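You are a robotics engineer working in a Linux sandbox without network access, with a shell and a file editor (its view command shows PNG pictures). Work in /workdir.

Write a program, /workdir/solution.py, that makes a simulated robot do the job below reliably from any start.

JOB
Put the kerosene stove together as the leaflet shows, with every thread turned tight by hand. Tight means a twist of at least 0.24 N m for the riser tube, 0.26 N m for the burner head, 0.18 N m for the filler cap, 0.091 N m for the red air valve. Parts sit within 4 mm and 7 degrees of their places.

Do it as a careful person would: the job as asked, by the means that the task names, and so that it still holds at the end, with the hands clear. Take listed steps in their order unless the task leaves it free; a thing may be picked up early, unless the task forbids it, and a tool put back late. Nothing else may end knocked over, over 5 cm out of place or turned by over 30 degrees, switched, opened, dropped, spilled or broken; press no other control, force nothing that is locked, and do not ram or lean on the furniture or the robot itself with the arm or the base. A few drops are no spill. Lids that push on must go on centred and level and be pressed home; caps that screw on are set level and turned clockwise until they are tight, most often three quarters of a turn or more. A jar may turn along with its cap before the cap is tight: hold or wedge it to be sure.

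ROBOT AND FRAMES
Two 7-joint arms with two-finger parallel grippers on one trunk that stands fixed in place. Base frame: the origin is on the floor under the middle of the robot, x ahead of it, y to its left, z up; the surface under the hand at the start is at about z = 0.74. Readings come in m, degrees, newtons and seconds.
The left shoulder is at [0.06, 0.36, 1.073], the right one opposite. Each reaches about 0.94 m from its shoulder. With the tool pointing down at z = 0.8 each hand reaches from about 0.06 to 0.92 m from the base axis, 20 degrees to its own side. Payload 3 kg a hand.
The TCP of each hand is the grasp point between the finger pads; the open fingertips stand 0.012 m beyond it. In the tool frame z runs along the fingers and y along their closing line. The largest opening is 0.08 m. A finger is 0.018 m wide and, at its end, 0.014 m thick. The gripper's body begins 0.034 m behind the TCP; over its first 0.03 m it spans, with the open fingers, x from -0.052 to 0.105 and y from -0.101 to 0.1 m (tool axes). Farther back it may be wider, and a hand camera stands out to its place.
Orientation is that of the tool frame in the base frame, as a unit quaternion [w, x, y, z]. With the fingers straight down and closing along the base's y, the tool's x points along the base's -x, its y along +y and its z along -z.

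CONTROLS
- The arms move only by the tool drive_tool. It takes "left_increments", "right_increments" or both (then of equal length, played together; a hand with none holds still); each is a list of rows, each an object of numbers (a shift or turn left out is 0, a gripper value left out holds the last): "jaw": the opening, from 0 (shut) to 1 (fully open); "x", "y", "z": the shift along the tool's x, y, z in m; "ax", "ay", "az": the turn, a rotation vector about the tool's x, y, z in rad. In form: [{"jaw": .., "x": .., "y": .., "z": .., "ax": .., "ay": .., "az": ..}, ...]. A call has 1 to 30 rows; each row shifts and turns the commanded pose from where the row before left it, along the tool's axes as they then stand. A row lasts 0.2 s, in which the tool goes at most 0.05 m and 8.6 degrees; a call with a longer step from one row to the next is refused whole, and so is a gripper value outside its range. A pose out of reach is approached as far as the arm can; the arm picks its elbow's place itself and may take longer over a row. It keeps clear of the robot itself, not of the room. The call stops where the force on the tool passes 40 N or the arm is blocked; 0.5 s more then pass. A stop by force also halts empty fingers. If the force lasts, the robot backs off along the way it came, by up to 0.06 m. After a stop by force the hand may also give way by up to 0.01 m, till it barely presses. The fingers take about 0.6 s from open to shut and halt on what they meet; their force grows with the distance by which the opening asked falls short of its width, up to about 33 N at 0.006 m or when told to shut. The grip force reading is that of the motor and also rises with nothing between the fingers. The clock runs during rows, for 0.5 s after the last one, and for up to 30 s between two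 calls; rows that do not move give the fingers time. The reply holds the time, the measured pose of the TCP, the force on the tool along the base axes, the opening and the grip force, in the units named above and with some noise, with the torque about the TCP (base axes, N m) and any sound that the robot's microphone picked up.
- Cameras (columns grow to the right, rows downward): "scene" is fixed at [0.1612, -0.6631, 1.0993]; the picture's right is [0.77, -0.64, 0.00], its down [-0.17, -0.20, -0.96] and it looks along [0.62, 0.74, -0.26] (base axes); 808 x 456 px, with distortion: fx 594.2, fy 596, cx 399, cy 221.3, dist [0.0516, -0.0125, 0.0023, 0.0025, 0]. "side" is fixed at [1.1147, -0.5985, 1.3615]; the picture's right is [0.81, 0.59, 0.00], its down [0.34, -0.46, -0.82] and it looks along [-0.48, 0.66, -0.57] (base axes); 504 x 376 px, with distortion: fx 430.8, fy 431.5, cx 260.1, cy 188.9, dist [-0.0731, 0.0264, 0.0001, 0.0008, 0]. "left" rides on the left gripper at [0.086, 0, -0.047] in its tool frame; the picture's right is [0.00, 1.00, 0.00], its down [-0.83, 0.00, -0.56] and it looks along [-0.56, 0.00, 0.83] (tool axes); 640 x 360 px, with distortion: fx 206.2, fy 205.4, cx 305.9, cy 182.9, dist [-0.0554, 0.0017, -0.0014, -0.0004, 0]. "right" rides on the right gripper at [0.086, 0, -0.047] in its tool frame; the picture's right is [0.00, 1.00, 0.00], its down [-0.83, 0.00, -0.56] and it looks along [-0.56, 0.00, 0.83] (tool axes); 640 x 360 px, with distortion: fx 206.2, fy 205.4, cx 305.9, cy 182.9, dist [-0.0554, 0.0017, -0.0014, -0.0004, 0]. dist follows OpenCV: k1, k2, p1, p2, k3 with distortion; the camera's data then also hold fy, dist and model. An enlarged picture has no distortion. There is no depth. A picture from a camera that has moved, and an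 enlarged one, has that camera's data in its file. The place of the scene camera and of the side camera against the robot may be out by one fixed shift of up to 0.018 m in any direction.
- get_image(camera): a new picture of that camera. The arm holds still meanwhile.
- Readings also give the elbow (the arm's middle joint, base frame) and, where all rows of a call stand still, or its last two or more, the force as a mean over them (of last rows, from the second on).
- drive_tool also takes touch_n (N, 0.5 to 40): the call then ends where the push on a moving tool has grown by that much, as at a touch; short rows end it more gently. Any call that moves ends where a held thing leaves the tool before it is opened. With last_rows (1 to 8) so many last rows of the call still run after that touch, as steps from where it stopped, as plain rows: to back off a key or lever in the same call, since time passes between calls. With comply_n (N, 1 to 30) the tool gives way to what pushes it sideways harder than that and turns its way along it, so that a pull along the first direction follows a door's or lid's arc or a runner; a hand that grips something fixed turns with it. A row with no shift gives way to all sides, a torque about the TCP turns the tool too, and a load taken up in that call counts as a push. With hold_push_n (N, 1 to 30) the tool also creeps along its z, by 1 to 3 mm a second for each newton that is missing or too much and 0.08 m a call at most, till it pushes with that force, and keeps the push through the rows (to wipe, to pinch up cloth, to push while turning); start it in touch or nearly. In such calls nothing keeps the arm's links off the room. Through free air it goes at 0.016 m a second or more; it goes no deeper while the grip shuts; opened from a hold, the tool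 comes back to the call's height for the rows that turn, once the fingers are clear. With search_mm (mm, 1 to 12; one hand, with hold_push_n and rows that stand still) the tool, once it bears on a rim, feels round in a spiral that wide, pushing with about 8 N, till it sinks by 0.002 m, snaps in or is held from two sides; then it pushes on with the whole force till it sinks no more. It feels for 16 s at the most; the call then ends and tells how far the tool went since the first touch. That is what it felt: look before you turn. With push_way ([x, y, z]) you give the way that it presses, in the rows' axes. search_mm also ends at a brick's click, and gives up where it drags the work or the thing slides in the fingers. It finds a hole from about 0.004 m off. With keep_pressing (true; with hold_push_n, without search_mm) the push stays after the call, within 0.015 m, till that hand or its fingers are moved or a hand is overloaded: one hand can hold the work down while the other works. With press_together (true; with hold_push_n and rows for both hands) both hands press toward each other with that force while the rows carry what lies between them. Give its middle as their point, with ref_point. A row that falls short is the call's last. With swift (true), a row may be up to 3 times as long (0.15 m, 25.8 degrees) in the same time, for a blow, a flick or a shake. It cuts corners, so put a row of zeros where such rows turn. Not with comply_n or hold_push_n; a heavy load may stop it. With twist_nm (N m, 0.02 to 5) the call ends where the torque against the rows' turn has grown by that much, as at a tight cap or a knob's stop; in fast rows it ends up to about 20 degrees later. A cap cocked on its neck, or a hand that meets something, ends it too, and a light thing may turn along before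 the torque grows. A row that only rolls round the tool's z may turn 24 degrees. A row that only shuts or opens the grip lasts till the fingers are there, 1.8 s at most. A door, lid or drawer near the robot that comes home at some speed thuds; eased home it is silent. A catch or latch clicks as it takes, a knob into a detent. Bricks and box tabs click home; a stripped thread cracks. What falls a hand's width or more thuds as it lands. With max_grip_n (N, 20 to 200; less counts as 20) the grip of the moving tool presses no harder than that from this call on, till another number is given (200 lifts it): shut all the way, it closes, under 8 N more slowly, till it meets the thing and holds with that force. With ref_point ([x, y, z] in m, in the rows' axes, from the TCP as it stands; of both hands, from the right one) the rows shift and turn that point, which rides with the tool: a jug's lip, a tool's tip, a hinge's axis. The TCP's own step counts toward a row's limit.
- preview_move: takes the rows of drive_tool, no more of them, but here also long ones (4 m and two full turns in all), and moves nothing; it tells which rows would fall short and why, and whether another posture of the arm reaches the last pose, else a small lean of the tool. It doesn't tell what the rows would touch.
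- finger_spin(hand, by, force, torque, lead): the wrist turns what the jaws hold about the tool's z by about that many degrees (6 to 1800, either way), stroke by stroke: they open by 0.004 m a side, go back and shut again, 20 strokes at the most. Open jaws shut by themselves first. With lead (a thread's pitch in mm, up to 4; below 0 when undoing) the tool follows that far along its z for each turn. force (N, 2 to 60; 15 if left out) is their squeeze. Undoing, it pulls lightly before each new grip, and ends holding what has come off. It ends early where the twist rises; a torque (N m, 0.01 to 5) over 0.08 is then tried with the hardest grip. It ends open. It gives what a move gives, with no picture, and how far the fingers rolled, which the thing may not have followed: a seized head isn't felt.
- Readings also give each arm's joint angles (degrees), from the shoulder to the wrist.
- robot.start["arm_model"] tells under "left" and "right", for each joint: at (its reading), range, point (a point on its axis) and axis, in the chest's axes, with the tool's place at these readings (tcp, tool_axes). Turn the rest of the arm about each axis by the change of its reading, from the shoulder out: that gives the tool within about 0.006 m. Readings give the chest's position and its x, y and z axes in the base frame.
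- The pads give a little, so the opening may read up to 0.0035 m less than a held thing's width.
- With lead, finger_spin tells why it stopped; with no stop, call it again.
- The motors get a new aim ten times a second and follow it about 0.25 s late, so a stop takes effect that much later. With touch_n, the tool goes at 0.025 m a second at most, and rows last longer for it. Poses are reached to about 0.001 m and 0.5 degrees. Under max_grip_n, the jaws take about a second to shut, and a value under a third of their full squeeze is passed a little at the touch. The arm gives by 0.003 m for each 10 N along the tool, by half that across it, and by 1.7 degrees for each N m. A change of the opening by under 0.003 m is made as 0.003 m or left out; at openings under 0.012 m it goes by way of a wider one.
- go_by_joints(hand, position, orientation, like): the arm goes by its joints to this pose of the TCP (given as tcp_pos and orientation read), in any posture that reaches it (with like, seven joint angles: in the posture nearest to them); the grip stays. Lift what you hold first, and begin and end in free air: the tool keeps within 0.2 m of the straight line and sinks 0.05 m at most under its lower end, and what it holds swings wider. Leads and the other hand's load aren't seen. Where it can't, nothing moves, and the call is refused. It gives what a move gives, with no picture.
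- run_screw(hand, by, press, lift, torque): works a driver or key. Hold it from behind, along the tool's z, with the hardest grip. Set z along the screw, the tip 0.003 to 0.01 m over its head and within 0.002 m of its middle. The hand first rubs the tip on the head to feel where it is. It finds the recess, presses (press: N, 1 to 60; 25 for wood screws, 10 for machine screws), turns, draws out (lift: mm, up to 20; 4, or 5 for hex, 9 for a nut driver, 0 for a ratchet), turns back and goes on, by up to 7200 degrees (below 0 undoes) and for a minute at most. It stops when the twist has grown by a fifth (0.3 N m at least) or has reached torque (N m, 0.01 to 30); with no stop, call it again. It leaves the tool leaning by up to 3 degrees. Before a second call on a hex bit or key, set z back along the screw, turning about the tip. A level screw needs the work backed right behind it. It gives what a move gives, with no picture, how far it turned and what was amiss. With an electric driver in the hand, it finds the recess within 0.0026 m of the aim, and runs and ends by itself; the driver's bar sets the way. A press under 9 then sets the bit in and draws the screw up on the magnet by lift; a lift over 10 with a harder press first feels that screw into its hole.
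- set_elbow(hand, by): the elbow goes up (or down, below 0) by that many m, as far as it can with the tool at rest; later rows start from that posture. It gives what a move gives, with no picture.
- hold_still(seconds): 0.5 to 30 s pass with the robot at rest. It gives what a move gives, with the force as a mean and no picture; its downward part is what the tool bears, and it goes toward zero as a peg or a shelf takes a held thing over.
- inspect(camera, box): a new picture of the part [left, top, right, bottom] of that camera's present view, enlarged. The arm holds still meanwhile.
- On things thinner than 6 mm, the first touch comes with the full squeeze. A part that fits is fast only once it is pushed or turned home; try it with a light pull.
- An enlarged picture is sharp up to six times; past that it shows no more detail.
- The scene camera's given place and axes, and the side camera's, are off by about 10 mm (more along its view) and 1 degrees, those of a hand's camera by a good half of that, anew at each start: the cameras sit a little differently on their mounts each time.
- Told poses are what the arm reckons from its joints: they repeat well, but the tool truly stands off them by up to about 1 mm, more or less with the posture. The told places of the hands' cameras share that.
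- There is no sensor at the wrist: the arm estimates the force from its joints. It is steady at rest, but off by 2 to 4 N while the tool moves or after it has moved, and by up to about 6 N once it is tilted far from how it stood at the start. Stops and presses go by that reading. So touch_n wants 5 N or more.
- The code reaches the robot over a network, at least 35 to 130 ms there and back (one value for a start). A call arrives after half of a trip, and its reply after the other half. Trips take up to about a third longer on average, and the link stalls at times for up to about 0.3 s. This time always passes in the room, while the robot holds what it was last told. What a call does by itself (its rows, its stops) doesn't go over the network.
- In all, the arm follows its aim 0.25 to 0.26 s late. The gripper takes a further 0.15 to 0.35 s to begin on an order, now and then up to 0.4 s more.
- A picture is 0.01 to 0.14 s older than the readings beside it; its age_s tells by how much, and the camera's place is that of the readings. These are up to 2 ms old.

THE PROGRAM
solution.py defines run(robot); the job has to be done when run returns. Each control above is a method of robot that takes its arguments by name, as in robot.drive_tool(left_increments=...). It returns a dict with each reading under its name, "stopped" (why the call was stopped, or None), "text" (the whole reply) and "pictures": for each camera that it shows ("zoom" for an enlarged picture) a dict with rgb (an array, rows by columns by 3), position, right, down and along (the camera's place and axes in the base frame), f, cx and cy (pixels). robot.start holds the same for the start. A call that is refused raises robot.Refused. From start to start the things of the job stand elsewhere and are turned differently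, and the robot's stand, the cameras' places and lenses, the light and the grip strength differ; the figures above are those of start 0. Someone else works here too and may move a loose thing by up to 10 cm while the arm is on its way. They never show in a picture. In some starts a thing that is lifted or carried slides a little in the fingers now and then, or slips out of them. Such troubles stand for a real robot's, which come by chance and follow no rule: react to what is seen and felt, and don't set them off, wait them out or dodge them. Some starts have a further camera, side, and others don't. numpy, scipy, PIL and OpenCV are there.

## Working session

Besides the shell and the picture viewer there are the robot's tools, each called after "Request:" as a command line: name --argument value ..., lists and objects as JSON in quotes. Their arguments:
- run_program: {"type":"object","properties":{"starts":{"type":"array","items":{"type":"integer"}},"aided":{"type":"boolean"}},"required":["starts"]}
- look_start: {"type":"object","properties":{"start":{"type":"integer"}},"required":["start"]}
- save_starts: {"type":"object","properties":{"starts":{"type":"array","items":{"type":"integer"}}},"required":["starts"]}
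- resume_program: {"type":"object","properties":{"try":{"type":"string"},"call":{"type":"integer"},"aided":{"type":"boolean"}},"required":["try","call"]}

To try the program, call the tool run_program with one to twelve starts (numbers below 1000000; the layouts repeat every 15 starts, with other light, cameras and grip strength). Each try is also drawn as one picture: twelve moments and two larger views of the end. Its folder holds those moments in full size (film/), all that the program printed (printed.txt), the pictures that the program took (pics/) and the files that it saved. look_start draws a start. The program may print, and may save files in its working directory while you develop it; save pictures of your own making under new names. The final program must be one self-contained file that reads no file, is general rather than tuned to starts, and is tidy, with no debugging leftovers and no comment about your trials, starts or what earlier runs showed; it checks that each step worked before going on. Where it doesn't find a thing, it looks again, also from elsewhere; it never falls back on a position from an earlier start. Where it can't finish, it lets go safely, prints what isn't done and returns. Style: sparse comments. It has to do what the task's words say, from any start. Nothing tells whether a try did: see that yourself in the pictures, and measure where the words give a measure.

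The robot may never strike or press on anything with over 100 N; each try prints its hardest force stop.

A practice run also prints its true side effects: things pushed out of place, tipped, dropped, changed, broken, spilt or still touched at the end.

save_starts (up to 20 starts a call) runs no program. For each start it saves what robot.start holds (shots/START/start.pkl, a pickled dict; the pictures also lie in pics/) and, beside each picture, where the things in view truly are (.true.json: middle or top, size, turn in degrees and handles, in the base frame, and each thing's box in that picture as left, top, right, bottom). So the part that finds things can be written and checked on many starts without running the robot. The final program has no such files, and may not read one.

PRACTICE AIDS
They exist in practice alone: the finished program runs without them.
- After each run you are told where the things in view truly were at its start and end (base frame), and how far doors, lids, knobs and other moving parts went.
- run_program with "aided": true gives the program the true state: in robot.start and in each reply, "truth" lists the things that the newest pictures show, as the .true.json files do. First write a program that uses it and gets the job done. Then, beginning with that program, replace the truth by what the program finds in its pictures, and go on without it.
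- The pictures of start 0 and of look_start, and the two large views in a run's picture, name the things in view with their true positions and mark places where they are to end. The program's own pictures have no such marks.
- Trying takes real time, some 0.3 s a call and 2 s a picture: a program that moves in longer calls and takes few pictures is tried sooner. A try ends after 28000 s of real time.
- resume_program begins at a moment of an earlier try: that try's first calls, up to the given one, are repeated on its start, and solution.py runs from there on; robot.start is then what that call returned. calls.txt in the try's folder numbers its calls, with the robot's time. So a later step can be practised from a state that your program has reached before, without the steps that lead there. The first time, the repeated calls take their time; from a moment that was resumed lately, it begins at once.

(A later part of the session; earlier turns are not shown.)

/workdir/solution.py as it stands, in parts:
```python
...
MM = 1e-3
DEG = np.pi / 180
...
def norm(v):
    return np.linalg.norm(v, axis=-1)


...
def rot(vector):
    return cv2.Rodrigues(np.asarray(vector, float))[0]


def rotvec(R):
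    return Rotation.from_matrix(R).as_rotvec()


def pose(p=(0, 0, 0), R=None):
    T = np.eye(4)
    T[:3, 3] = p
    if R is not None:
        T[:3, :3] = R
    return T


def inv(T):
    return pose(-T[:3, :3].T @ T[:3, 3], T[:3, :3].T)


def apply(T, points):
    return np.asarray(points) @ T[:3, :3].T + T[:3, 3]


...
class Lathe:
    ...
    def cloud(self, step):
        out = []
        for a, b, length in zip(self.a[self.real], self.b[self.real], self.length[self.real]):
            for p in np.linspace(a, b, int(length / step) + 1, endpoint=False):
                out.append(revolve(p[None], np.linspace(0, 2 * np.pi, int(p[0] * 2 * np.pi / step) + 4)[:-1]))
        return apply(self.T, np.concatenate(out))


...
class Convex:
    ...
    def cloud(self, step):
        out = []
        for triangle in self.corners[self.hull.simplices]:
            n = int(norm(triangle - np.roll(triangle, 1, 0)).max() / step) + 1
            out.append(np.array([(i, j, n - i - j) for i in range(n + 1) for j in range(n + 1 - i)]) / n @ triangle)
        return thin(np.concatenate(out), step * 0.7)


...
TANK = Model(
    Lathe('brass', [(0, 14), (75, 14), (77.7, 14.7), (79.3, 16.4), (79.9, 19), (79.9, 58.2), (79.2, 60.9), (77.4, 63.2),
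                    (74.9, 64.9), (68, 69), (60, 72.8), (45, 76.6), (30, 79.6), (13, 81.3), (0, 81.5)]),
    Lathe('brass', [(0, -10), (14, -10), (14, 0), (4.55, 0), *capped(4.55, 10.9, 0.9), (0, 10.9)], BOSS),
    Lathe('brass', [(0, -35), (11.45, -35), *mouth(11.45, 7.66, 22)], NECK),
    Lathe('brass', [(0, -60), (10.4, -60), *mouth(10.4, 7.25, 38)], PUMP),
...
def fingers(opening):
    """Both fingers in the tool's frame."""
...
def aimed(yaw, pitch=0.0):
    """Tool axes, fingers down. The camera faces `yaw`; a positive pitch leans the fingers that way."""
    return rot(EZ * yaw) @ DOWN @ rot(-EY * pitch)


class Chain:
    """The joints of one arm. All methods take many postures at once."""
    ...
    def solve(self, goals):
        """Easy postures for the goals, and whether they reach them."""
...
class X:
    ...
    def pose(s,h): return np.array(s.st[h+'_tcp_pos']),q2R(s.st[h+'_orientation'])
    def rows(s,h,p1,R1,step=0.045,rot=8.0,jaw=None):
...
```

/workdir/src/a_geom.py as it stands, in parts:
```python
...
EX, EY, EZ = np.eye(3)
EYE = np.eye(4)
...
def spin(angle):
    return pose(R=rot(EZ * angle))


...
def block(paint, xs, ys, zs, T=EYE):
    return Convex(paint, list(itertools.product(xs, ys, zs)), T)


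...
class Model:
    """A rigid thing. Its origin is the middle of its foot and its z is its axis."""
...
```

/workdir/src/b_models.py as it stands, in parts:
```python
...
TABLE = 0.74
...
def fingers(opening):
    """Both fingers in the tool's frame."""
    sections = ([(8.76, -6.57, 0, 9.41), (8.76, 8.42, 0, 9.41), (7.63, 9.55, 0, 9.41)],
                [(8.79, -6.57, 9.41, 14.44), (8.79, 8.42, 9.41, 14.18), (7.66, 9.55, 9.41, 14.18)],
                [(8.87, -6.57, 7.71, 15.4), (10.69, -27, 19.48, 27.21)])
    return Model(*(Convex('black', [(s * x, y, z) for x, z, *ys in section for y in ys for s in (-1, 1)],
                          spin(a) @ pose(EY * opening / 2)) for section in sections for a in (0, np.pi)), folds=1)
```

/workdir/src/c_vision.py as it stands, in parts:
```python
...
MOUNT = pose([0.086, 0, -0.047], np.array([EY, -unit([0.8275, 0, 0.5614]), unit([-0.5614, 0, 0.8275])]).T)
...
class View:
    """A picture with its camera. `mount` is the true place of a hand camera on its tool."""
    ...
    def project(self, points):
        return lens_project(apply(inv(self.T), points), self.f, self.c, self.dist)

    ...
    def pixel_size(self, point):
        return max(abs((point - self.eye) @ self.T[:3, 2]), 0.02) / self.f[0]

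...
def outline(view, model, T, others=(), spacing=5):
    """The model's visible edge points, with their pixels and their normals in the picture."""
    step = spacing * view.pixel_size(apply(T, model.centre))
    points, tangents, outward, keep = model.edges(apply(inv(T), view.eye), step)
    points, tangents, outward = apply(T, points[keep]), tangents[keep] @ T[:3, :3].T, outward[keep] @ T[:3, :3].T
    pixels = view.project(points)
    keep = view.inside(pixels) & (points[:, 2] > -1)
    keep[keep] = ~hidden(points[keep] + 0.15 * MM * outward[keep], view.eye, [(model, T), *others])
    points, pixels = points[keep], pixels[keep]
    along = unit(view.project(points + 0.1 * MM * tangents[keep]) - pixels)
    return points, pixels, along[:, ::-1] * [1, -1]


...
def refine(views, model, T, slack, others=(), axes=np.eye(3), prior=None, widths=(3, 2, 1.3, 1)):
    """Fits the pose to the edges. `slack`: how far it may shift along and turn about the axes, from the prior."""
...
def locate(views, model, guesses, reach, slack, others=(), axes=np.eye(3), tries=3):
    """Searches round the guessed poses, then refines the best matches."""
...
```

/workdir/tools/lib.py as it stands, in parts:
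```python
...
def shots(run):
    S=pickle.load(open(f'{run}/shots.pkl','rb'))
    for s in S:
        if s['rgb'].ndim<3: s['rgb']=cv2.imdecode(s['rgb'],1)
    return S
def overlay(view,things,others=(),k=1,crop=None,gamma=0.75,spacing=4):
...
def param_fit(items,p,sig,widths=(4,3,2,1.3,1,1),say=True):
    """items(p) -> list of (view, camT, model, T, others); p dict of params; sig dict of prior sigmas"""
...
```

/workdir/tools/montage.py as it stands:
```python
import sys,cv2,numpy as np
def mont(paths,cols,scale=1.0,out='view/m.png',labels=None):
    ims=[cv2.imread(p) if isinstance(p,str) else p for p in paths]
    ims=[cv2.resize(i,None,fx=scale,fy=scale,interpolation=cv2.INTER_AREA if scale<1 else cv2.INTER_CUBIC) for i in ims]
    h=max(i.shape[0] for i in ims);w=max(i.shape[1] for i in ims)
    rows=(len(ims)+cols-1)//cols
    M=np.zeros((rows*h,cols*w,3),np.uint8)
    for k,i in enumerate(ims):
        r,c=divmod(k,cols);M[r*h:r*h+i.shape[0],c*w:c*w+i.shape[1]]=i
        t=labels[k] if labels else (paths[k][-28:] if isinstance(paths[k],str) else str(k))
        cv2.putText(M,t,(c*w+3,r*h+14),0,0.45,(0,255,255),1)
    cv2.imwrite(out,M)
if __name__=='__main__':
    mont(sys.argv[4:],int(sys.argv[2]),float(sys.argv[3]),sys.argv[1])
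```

```bash
cd /workdir; cat > src/f_arm.py <<'EOF'


# ---------------------------------------------------------------- driving one arm

FULL_OPENING = 0.08


class Mishap(Exception):
    """A step did not go as planned and has to be thought out again."""


def steps(start, goal, length, turn=7 * DEG, about=None):
    """Rows from start to goal. The point `about` (tool frame) goes straight."""
    about = np.zeros(3) if about is None else about
    w = rotvec(start[:3, :3].T @ goal[:3, :3])
    a, b = apply(start, about), apply(goal, about)
    count = int(max((norm(b - a) + norm(np.cross(w, about))) / length, norm(w) / turn)) + 1
    path = [pose(a + (b - a) * s, start[:3, :3] @ rot(w * s)) @ pose(-about) for s in np.linspace(0, 1, count + 1)]
    return [dict(zip(('x', 'y', 'z', 'ax', 'ay', 'az'), map(float, [*(inv(p) @ q)[:3, 3], *w / count])))
            for p, q in zip(path, path[1:])]


def pause(count):
    return [{'x': 0.0}] * count


class Arm:
    def __init__(self, robot, readings, side):
        self.robot, self.readings, self.side = robot, readings, side
        chest = pose(readings['chest position'], np.array(readings['chest axes']).T)
        self.chain = Chain(readings['arm_model'][side], chest)
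        self.lens = readings['pictures'][side]
        self.mount = MOUNT
        self.offset = np.zeros(3)  # from the told place of the tool to the one that its pictures give

    def call(self, control, **arguments):
        reply = getattr(self.robot, control)(**arguments)
        self.readings.update(reply)
        return reply

    def read(self, name):
        return np.array(self.readings[f'{self.side}_{name}'], float)

    @property
    def T(self):
        return pose(self.read('tcp_pos') + self.offset, Rotation.from_quat(np.roll(self.read('orientation'), -1)).as_matrix())

    @property
    def q(self):
        return self.read('joint angles') * DEG

    @property
    def opening(self):
        return float(self.read('opening'))

    def drive(self, rows, **options):
        """Plays the rows; returns why they were stopped, if they were."""
        for k in range(0, len(rows), 30):
            stopped = self.call('drive_tool', **{f'{self.side}_increments': rows[k:k + 30]}, **options)['stopped']
            if stopped:
                return stopped
        return None

    def move(self, goal, length=0.03, about=None, wait=0, **options):
        return self.drive(steps(self.T, goal, length, about=about) + pause(wait), **options)

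    def settle(self, goal, tolerance=0.3 * MM, about=np.zeros(3)):
        """Corrects the pose until the point `about` is where it should be."""
        for _ in range(4):
            if norm(apply(self.T, about) - apply(goal, about)) < tolerance and norm(rotvec(self.T[:3, :3].T @ goal[:3, :3])) < DEG:
                break
            self.move(goal, 0.01, about, wait=2)

    def go(self, goal, q):
        quaternion = np.roll(Rotation.from_matrix(goal[:3, :3]).as_quat(), 1)
        return self.call('go_by_joints', hand=self.side, position=(goal[:3, 3] - self.offset).tolist(),
                         orientation=quaternion.tolist(), like=(q / DEG).tolist())['stopped']

    def jaw(self, opening, **options):
        self.drive([{'jaw': float(np.clip(opening / FULL_OPENING, 0, 1))}], **options)

    def picture(self, points=None, margin=0.0):
        """The whole view, or the part of it round the points."""
        if points is None:
            return self.view(self.call('get_image', camera=self.side)['pictures'][self.side])
        whole = View(self.lens, self.mount)
        whole.T = self.T @ self.mount
        pixels = np.clip(whole.project(points), 0, whole.size)
        span = np.ptp(pixels, axis=0) + 2 * margin / whole.pixel_size(np.mean(points, 0))
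        size = whole.size * np.clip((span / whole.size).max(), 1 / 6, 1)
        corner = np.clip((pixels.min(0) + pixels.max(0) - size) / 2, 0, whole.size - size)
        box = [*map(float, corner), *map(float, corner + size)]
        return self.view(self.call('inspect', camera=self.side, box=box)['pictures']['zoom'])

    def view(self, picture):
        view = View(picture, self.mount)
        self.offset = view.tool[:3, 3] - self.read('tcp_pos')
        return view
EOF
sed -i 's/keep = view.inside(pixels) & (points\[:, 2\] > -1)/keep = view.inside(pixels)/' src/c_vision.py
cat > dev/rec.py <<'EOF'


# dev: record every picture
import pickle, time
SHOTS=[]; TAG=['']
_view=Arm.view
def _rec(self,picture):
    d=dict(picture); d['rgb']=cv2.imencode('.png',d['rgb'])[1]
    d.update(hand=self.side,tag=TAG[0],opening=self.opening,q=self.q,told=self.read('tcp_pos'),mount=self.mount,truth=self.readings.get('truth'),clock=self.readings['clock'])
    SHOTS.append(d)
    with open('shots.pk','ab') as f: pickle.dump(d,f)
    v=_view(self,picture); v.n=len(SHOTS)-1
    return v
Arm.view=_rec
np.set_printoptions(precision=2,suppress=True,linewidth=200)
def truth(robot,name):
    return [t for t in robot.start['truth'] if name in t['name']]
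EOF
cat > dev/e4.py <<'EOF'
def run(robot):
    R=dict(robot.start); arms=[Arm(robot,R,s) for s in('left','right')]
    t=truth(robot,'tank')[0]; P=np.array([*t['centre'][:2],0.74]); print(t)
    def go(a,T):
        q,ok=a.chain.solve([T])
        if not ok[0]: print('no ik'); return False
        try: s=a.go(T,q[0])
        except robot.Refused as e: print('refused',e); return False
        a.drive(pause(3)); return True
    def park(a): go(a,pose([0.40,0.55*np.sign(a.chain.shoulder[1]),1.05],aimed(0)))
    for a in arms:
        for op in (0.08,0.04):
            a.jaw(op); a.drive(pause(2))
            for s in(-1,1):
                TAG[0]='finger'; c=fingers(op).cloud; a.picture(apply(a.T,c[c[:,1]*s>0]),0.004)
        a.jaw(0.08)
    if robot.start['pictures']['scene']['position'][1]<0:
      a=arms[1]; sc=robot.start['pictures']['scene']
      for k,y in enumerate((140,50,-40)):
        go(a,pose([0.58,-0.26,1.0],aimed(y*DEG))); v=View(sc); v.T=pose(sc['position'],np.array([sc[k] for k in('right','down','along')]).T)
        u,w=v.project(np.array([0.58,-0.26,1.08])); u=np.clip(u,200,608); w=np.clip(w,113,343)
        p=a.call('inspect',camera='scene',box=[u-200,w-113,u+200,w+113])['pictures']['zoom']; pickle.dump((p,a.T),open(f'hand{k}.pkl','wb'))
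    for a,b in(arms,arms[::-1]):
        park(b); go(a,pose([0.62,0.1*np.sign(a.chain.shoulder[1]),1.06],aimed(0)))
        for z,pitch in((0.97,0),(0.90,0),(0.97,-20)):
            for yaw in ((-150,-90,-30,30,90,150) if z>0.95 and not pitch else (150,60,-30,-120) if not pitch else (-120,0,120)):
                T=pose([*P[:2],z],aimed(yaw*DEG,pitch*DEG))
                if not go(a,T): continue
                TAG[0]='tank'; a.picture(apply(pose(P),TANK.cloud[::20]),0.01)
                if not pitch: TAG[0]='boss'; a.picture(apply(pose(P),TANK.solids[1].cloud(0.004)),0.02)
        go(a,pose([0.62,0.1*np.sign(a.chain.shoulder[1]),1.06],aimed(0)))
    # box shapes
    a=arms[1]
    for box in([200,100,300,200],[200,50,260,250]):
        p=a.call('inspect',camera='right',box=box)['pictures']['zoom']; print(p['rgb'].shape,p['f'])
EOF
cat > tools/build.sh <<'EOF'
#!/bin/bash
# build.sh [dev files...]
cd /workdir; cat src/*.py "$@" > solution.py; python3 -m py_compile solution.py && rm -rf __pycache__ && wc -l solution.py
EOF
chmod +x tools/build.sh; tools/build.sh dev/rec.py dev/e4.py
cat >> tools/lib.py <<'EOF'
def shots2(run):
    run=run if '/' in str(run) else glob.glob(f'/workdir/runs/{int(run):03d}_*')[0]
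    S=[]
    with open(f'{run}/shots.pk','rb') as f:
        while True:
            try: S.append(pickle.load(f))
            except EOFError: break
    for s in S: s['rgb']=cv2.imdecode(s['rgb'],1)
    return S
EOF
```

```text
731 solution.py
```

Request:
run_program --starts '[0,15,30]' --aided true

```text
start 0: the program ran to its end; ended at 182 s after 139 calls; force stops 0; side effects: none; picture: runs/007_start0/film.png
truly, at the start (base frame, m): stove tank middle [0.661, 0.035, 0.798], turned 9.0 degrees; fuel strainer middle [0.607, 0.347, 0.751], turned -23.0 degrees; pump plunger middle [0.926, -0.201, 0.772], turned -29.0 degrees; copper spirit cup middle [0.837, -0.081, 0.746], turned -127.0 degrees; inner flame cap middle [0.748, -0.201, 0.747], turned -142.0 degrees; outer flame cap middle [0.806, 0.092, 0.753], turned 67.0 degrees; wind guard middle [0.655, -0.272, 0.757], turned 46.0 degrees; stove leg middle [0.822, -0.173, 0.828], turned -90.0 degrees; stove leg middle [0.822, -0.218, 0.828], turned -90.0 degrees; stove leg middle [0.822, -0.263, 0.828], turned -90.0 degrees; pan ring middle [0.771, 0.266, 0.747], turned 103.0 degrees; filler cap middle [0.748, 0.417, 0.756], turned -87.0 degrees; red air valve middle [0.598, 0.395, 0.746], turned 83.0 degrees; riser tube middle [0.66, -0.126, 0.753], turned 138.0 degrees; burner head middle [0.639, -0.362, 0.77], turned 11.0 degrees; parts block middle [0.822, -0.273, 0.753], turned -90.0 degrees
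truly, at the end (base frame, m): stove tank middle [0.661, 0.035, 0.798], turned 9.0 degrees; fuel strainer middle [0.607, 0.347, 0.751], turned -23.0 degrees; pump plunger middle [0.926, -0.201, 0.772], turned -29.0 degrees; copper spirit cup middle [0.837, -0.081, 0.746], turned -127.0 degrees; inner flame cap middle [0.748, -0.201, 0.747], turned -142.0 degrees; outer flame cap middle [0.806, 0.092, 0.753], turned 67.0 degrees; wind guard middle [0.655, -0.272, 0.757], turned 46.0 degrees; stove leg middle [0.822, -0.173, 0.828], turned -90.0 degrees; stove leg middle [0.822, -0.218, 0.828], turned -90.0 degrees; stove leg middle [0.822, -0.263, 0.828], turned -90.0 degrees; pan ring middle [0.771, 0.266, 0.747], turned 103.0 degrees; filler cap middle [0.748, 0.417, 0.756], turned -87.0 degrees; red air valve middle [0.598, 0.395, 0.746], turned 83.0 degrees; riser tube middle [0.66, -0.126, 0.753], turned 138.0 degrees; burner head middle [0.639, -0.362, 0.77], turned 11.0 degrees; parts block middle [0.822, -0.273, 0.753], turned -90.0 degrees
{'name': 'stove tank', 'centre': [0.661, 0.035, 0.798], 'size': [0.172, 0.178, 0.117], 'yaw': 9.0, 'tilt': 0, 'foot_top_z': [0.74, 0.857]}
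(358, 640, 3) 720.6
(358, 640, 3) 356.2

start 15: the program ran to its end; ended at 179 s after 139 calls; force stops 0; side effects: none; picture: runs/007_start15/film.png
truly, at the start (base frame, m): stove tank middle [0.661, 0.035, 0.798], turned 9.0 degrees; fuel strainer middle [0.607, 0.347, 0.751], turned -23.0 degrees; pump plunger middle [0.926, -0.201, 0.772], turned -29.0 degrees; copper spirit cup middle [0.837, -0.081, 0.746], turned -127.0 degrees; inner flame cap middle [0.748, -0.201, 0.747], turned -142.0 degrees; outer flame cap middle [0.806, 0.092, 0.753], turned 67.0 degrees; wind guard middle [0.655, -0.272, 0.757], turned 46.0 degrees; stove leg middle [0.822, -0.173, 0.828], turned -90.0 degrees; stove leg middle [0.822, -0.218, 0.828], turned -90.0 degrees; stove leg middle [0.822, -0.263, 0.828], turned -90.0 degrees; pan ring middle [0.771, 0.266, 0.747], turned 103.0 degrees; filler cap middle [0.748, 0.417, 0.756], turned -87.0 degrees; red air valve middle [0.598, 0.395, 0.746], turned 83.0 degrees; riser tube middle [0.66, -0.126, 0.753], turned 138.0 degrees; burner head middle [0.639, -0.362, 0.77], turned 11.0 degrees; parts block middle [0.822, -0.273, 0.753], turned -90.0 degrees
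truly, at the end (base frame, m): stove tank middle [0.661, 0.035, 0.798], turned 9.0 degrees; fuel strainer middle [0.607, 0.347, 0.751], turned -23.0 degrees; pump plunger middle [0.926, -0.201, 0.772], turned -29.0 degrees; copper spirit cup middle [0.837, -0.081, 0.746], turned -127.0 degrees; inner flame cap middle [0.748, -0.201, 0.747], turned -142.0 degrees; outer flame cap middle [0.806, 0.092, 0.753], turned 67.0 degrees; wind guard middle [0.655, -0.272, 0.757], turned 46.0 degrees; stove leg middle [0.822, -0.173, 0.828], turned -90.0 degrees; stove leg middle [0.822, -0.218, 0.828], turned -90.0 degrees; stove leg middle [0.822, -0.263, 0.828], turned -90.0 degrees; pan ring middle [0.771, 0.266, 0.747], turned 103.0 degrees; filler cap middle [0.748, 0.417, 0.756], turned -87.0 degrees; red air valve middle [0.598, 0.395, 0.746], turned 83.0 degrees; riser tube middle [0.66, -0.126, 0.753], turned 138.0 degrees; burner head middle [0.639, -0.362, 0.77], turned 11.0 degrees; parts block middle [0.822, -0.273, 0.753], turned -90.0 degrees
{'name': 'stove tank', 'centre': [0.661, 0.035, 0.798], 'size': [0.172, 0.178, 0.117], 'yaw': 9.0, 'tilt': 0, 'foot_top_z': [0.74, 0.857]}
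(358, 640, 3) 720.6
(358, 640, 3) 356.2

start 30: the program ran to its end; ended at 185 s after 139 calls; force stops 0; side effects: none; picture: runs/007_start30/film.png
truly, at the start (base frame, m): stove tank middle [0.661, 0.035, 0.798], turned 9.0 degrees; fuel strainer middle [0.607, 0.347, 0.751], turned -23.0 degrees; pump plunger middle [0.926, -0.201, 0.772], turned -29.0 degrees; copper spirit cup middle [0.837, -0.081, 0.746], turned -127.0 degrees; inner flame cap middle [0.748, -0.201, 0.747], turned -142.0 degrees; outer flame cap middle [0.806, 0.092, 0.753], turned 67.0 degrees; wind guard middle [0.655, -0.272, 0.757], turned 46.0 degrees; stove leg middle [0.822, -0.173, 0.828], turned -90.0 degrees; stove leg middle [0.822, -0.218, 0.828], turned -90.0 degrees; stove leg middle [0.822, -0.263, 0.828], turned -90.0 degrees; pan ring middle [0.771, 0.266, 0.747], turned 103.0 degrees; filler cap middle [0.748, 0.417, 0.756], turned -87.0 degrees; red air valve middle [0.598, 0.395, 0.746], turned 83.0 degrees; riser tube middle [0.66, -0.126, 0.753], turned 138.0 degrees; burner head middle [0.639, -0.362, 0.77], turned 11.0 degrees; parts block middle [0.822, -0.273, 0.753], turned -90.0 degrees
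truly, at the end (base frame, m): stove tank middle [0.661, 0.035, 0.798], turned 9.0 degrees; fuel strainer middle [0.607, 0.347, 0.751], turned -23.0 degrees; pump plunger middle [0.926, -0.201, 0.772], turned -29.0 degrees; copper spirit cup middle [0.837, -0.081, 0.746], turned -127.0 degrees; inner flame cap middle [0.748, -0.201, 0.747], turned -142.0 degrees; outer flame cap middle [0.806, 0.092, 0.753], turned 67.0 degrees; wind guard middle [0.655, -0.272, 0.757], turned 46.0 degrees; stove leg middle [0.822, -0.173, 0.828], turned -90.0 degrees; stove leg middle [0.822, -0.218, 0.828], turned -90.0 degrees; stove leg middle [0.822, -0.263, 0.828], turned -90.0 degrees; pan ring middle [0.771, 0.266, 0.747], turned 103.0 degrees; filler cap middle [0.748, 0.417, 0.756], turned -87.0 degrees; red air valve middle [0.598, 0.395, 0.746], turned 83.0 degrees; riser tube middle [0.66, -0.126, 0.753], turned 138.0 degrees; burner head middle [0.639, -0.362, 0.77], turned 11.0 degrees; parts block middle [0.822, -0.273, 0.753], turned -90.0 degrees
{'name': 'stove tank', 'centre': [0.661, 0.035, 0.798], 'size': [0.172, 0.178, 0.117], 'yaw': 9.0, 'tilt': 0, 'foot_top_z': [0.74, 0.857]}
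(358, 640, 3) 720.6
(358, 640, 3) 356.2
```

```bash
cd /workdir; cat > dev/m_cal.py <<'EOF'
exec(open('/workdir/tools/lib.py').read())
import sys
out={}
def six(p,n): return pose(np.array([p[f'{n}{i}'] for i in range(3)])*MM,rot(np.array([p[f'{n}{i}'] for i in range(3,6)])*DEG))
for run in sys.argv[1:]:
    S=shots2('runs/'+run); V=[View(s) for s in S]
    for h in('left','right'):
        fi=[i for i,s in enumerate(S) if s['hand']==h and s['tag']=='finger']
        ti=[i for i,s in enumerate(S) if s['hand']==h and s['tag'] in('tank','boss')]
        # finger calibration
        res=[]
        for pair in (fi[:2],fi[2:]):
            vs=[View(S[i]) for i in pair]
            for v in vs: v.T=MOUNT
            m=fingers(round(S[pair[0]]['opening'],2))
            F,q=locate(vs,m,[EYE],[8*MM,8*MM,9*MM],[8*MM]*3+[1.2*DEG]*3)
            res.append((F,q))
        print(run,h,[ (np.r_[inv(F)[:3,3]/MM,rotvec(inv(F)[:3,:3])/DEG].round(2).tolist(),round(q,2)) for F,q in res])
        F=inv(res[0][0]); x=np.r_[F[:3,3]/MM,rotvec(F[:3,:3])/DEG]
        for i in ti: V[i].T=V[i].tool@F@MOUNT
        T,q=locate([V[i] for i in ti[:12:4]],TANK,[pose([0.661,0.035,TABLE])@spin(9*DEG)],[0.015,0.015,0],[0.01,0.01,0.002,1e-3,1e-3,0.05])
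        p={f'm{i}':x[i] for i in range(6)}; p.update({f't{i}':0 for i in range(6)})
        sig={k:3 if int(k[1])<3 else 1 for k in p}
        p=param_fit(lambda p:[(V[i],V[i].tool@six(p,'m')@MOUNT,TANK,T@six(p,'t'),[]) for i in ti],p,sig,(6,4,3,2,1.3,1),say=False)
        M=six(p,'m'); Tt=T@six(p,'t'); print('   bundle',np.array([p[f'm{i}'] for i in range(6)]),'tank',Tt[:3,3]/MM,rotvec(Tt[:3,:3])/DEG)
        for F,q in res:
            G=M@F; print('   finger gauge',G[:3,3]/MM,rotvec(G[:3,:3])/DEG)
        E=[]
        for i in ti:
            T1,q=refine([V[i]],TANK,Tt,[3*MM,3*MM,1e-5,1e-5,1e-5,1e-5]); E.append([*(T1[:2,3]-Tt[:2,3])/MM,q])
        print('   per-view xy sd',np.std(E,0)[:2],'q',np.mean(E,0)[2],'offset',np.mean([V[i].tool[:3,3]-S[i]['told'] for i in ti],0)/MM,np.std([V[i].tool[:3,3]-S[i]['told'] for i in ti],0)/MM)
        out[run,h]=(M,Tt)
pickle.dump(out,open('dev/cal.pkl','wb'))
EOF
time python3 dev/m_cal.py 007_start0 007_start15 007_start30
```

```text
007_start0 left [([0.9, -3.08, 0.98, -0.59, -0.02, 0.37], 0.48), ([0.9, -3.05, 0.98, -0.59, -0.03, 0.38], 0.53)]
   bundle [ 1.86 -3.14  2.39 -0.6   0.04  0.28] tank [658.85  43.7  738.89] [0.02 0.06 8.67]
   finger gauge [ 0.97 -0.06  1.41] [-0.01  0.06 -0.09]
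   finger gauge [ 0.96 -0.09  1.42] [-0.01  0.06 -0.1 ]
   per-view xy sd [0.12 0.14] q 0.5852250578616492 offset [-0.67  1.15  0.05] [0.26 0.28 0.13]
007_start0 right [([-0.35, -1.94, 0.39, 0.05, -0.41, 0.08], 0.48), ([-0.37, -1.97, 0.42, 0.02, -0.45, 0.04], 0.51)]
   bundle [ 0.63 -1.86  1.6  -0.03 -0.38 -0.04] tank [660.54  43.82 738.64] [-0.01  0.14  8.64]
   finger gauge [0.98 0.07 1.21] [-0.08  0.03 -0.12]
   finger gauge [1.01 0.11 1.18] [-0.05  0.07 -0.08]
   per-view xy sd [0.11 0.13] q 0.5706930279169937 offset [0.84 0.28 0.27] [0.28 0.3  0.14]
007_start15 left [([-0.99, -0.48, -5.72, -0.03, -0.39, 0.09], 0.55), ([-1.01, -0.45, -5.73, 0.08, -0.44, 0.2], 0.55)]
   bundle [-0.11 -0.48 -4.74 -0.   -0.46  0.23] tank [659.59  44.83 738.61] [-0.01  0.14  8.56]
   finger gauge [ 0.87 -0.    0.98] [ 0.02 -0.07  0.14]
   finger gauge [ 0.89 -0.02  0.98] [-0.08 -0.02  0.03]
   per-view xy sd [0.16 0.14] q 0.6063956385409317 offset [ 0.03  1.26 -0.05] [0.33 0.22 0.18]
007_start15 right [([-4.08, -6.6, -7.29, -0.09, 0.05, 0.04], 0.48), ([-4.11, -6.54, -7.25, -0.12, 0.15, -0.02], 0.49)]
   bundle [-3.2  -6.44 -5.98  0.01 -0.07  0.01] tank [660.02  44.05 738.21] [0.01 0.21 8.78]
   finger gauge [0.87 0.14 1.33] [ 0.11 -0.12 -0.04]
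   finger gauge [0.88 0.09 1.3 ] [ 0.14 -0.22  0.03]
   per-view xy sd [0.13 0.12] q 0.5300203203209649 offset [ 0.73 -0.25  0.24] [0.3  0.21 0.19]
007_start30 left [([-0.46, -0.71, -5.88, 0.25, 0.32, -0.43], 0.47), ([-0.4, -0.7, -5.94, 0.29, 0.3, -0.38], 0.49)]
   bundle [ 0.35 -0.7  -4.35  0.25  0.25 -0.32] tank [660.95  45.45 737.82] [-0.05 -0.09  8.68]
   finger gauge [0.8  0.01 1.53] [-0.   -0.07  0.11]
   finger gauge [0.74 0.   1.59] [-0.04 -0.05  0.06]
   per-view xy sd [0.15 0.14] q 0.5913117843635519 offset [-0.13  1.16  0.05] [0.23 0.21 0.18]
007_start30 right [([9.55, -0.27, -9.92, 0.82, 0.14, -0.2], 0.5), ([9.45, -0.36, -9.83, 0.78, 0.19, -0.31], 0.49)]
   bundle [10.57 -0.18 -8.96  0.72  0.18 -0.4 ] tank [661.29  43.13 738.83] [-0.06 -0.06  8.66]
   finger gauge [1.03 0.14 0.96] [-0.1   0.04 -0.19]
   finger gauge [1.12 0.2  0.87] [-0.06 -0.01 -0.09]
   per-view xy sd [0.13 0.14] q 0.5840855075201284 offset [ 0.94 -0.3   0.21] [0.3  0.25 0.11]
real	1m2.216s
user	1m1.176s
sys	0m0.564s
```

```bash
cd /workdir; cat > dev/m_hand.py <<'EOF'
exec(open('/workdir/tools/lib.py').read())
B=[((-32,32),(-102,102),(-104,-34)),((-52,-25),(-20,20),(-95,-50)),((66,106),(-16,16),(-70,-30)),((20,80),(-8,8),(-95,-55)),((-45,45),(-45,45),(-260,-100))]
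ims=[]
for k in (0,1):
    p,T=pickle.load(open(f'runs/007_start0/hand{k}.pkl','rb'))
    v=View(p); v.T=pose(p['position'],np.array([p[a] for a in('right','down','along')]).T)
    F,q=locate([v],fingers(0.08),[T],[0.03,0.03,0],[0.02,0.02,0.002,1e-3,1e-3,1e-3],axes=v.T[:3,:3],tries=6); print(q,(F-T)[:3,3]/MM)
    M=Model(*[block('x',*b) for b in B],*fingers(0.08).solids)
    ims.append(overlay(v,[(M,F)],k=1.5,spacing=4))
cv2.imwrite('view/m.png',np.vstack(ims))
EOF
python3 dev/m_hand.py
```

```text
0.4989933723541755 [  5.35  -9.87 -13.17]
0.4991081733718387 [  4.42 -10.79 -14.21]
```

View /workdir/view/m.png

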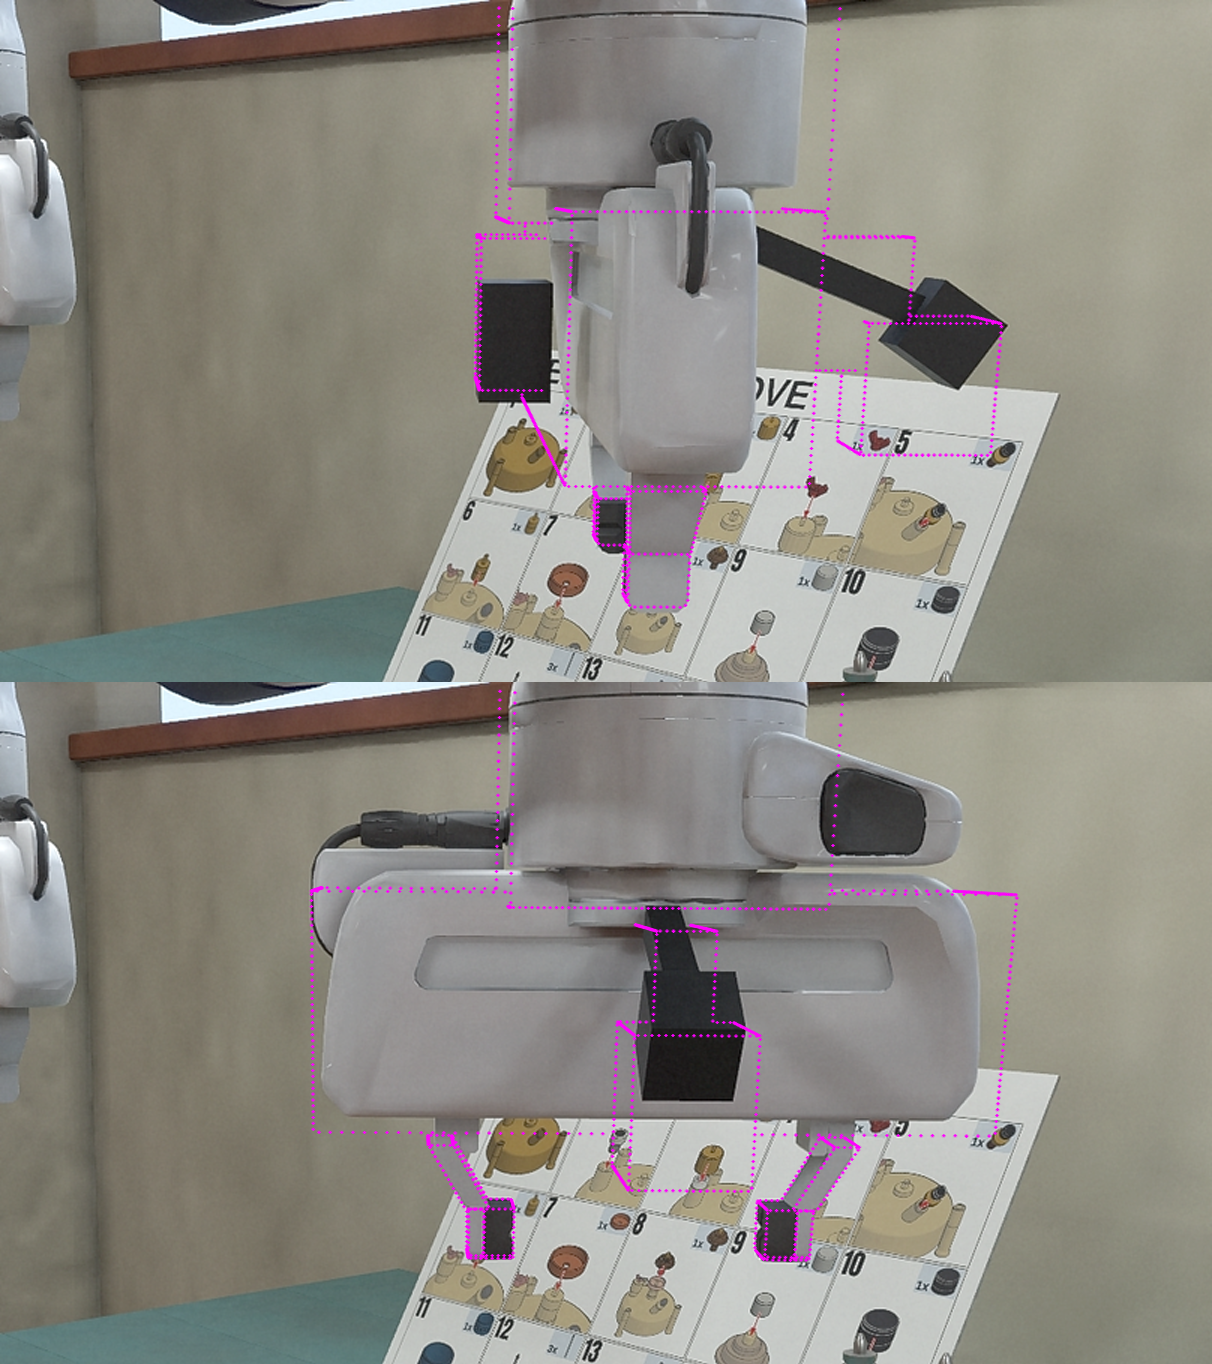

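```bash
cd /workdir; python3 - <<'EOF'
import re
s=open('src/b_models.py').read()
s=s.replace("""                          spin(a) @ pose(EY * opening / 2)) for section in sections for a in (0, np.pi)), folds=1)""",
"""                          pose([0.92 * MM, 0, 0.2 * MM]) @ spin(a) @ pose(EY * opening / 2))
                   for section in sections for a in (0, np.pi)), folds=1)""")
open('src/b_models.py','w').write(s)
s=open('src/f_arm.py').read()
s+='''
    def calibrate(self):
        """Finds how the camera sits on the hand, from pictures of the fingers."""
        for opening, reach, sides in ((0.04, 12 * MM, [0]), (FULL_OPENING, 2 * MM, [-1, 1])):
            self.jaw(opening)
            self.drive(pause(2))
            model = fingers(opening)
            views = [self.picture(apply(self.T, model.cloud[model.cloud[:, 1] * s >= 0]), reach + 2 * MM) for s in sides]
            for view in views:
                view.T = self.mount
            F, quality = locate(views, model, [EYE], np.array([1, 1, 2]) * reach, [reach] * 3 + [1.2 * DEG] * 3,
                                axes=MOUNT[:3, :3], tries=5)
            self.mount = inv(F) @ self.mount
        return quality > 0.33
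'''
open('src/f_arm.py','w').write(s)
EOF
cat > dev/e5.py <<'EOF'
def run(robot):
    R=dict(robot.start); arms=[Arm(robot,R,s) for s in('left','right')]
    def go(a,T):
        q,ok=a.chain.solve([T])
        if not ok[0]: print('no ik'); return False
        try: s=a.go(T,q[0])
        except robot.Refused as e: print('refused',e); return False
        a.drive(pause(2)); return True
    def park(a): go(a,pose([0.36,0.55*np.sign(a.chain.shoulder[1]),1.08],aimed(0)))
    for a in arms:
        TAG[0]='finger'; ok=a.calibrate(); M=a.mount@inv(MOUNT)
        if not ok: print('CAL FAILED')
    park(arms[1]); seen={}
    for a,ys in zip(arms,((0.42,0.14),(-0.14,-0.42))):
        for y in ys:
            go(a,pose([0.70,y,1.06],aimed(0,-20*DEG))); TAG[0]='full'; a.picture()
            for t in R['truth']:
                c=np.array(t['centre']); near=min((0.42,0.14,-0.14,-0.42),key=lambda v:abs(v-c[1]))
                if near==y:
                    TAG[0]=t['name']; a.picture(c[None],max(t['size'])/2+0.015)
        park(a)
EOF
tools/build.sh dev/rec.py dev/e5.py
```

```text
732 solution.py
```

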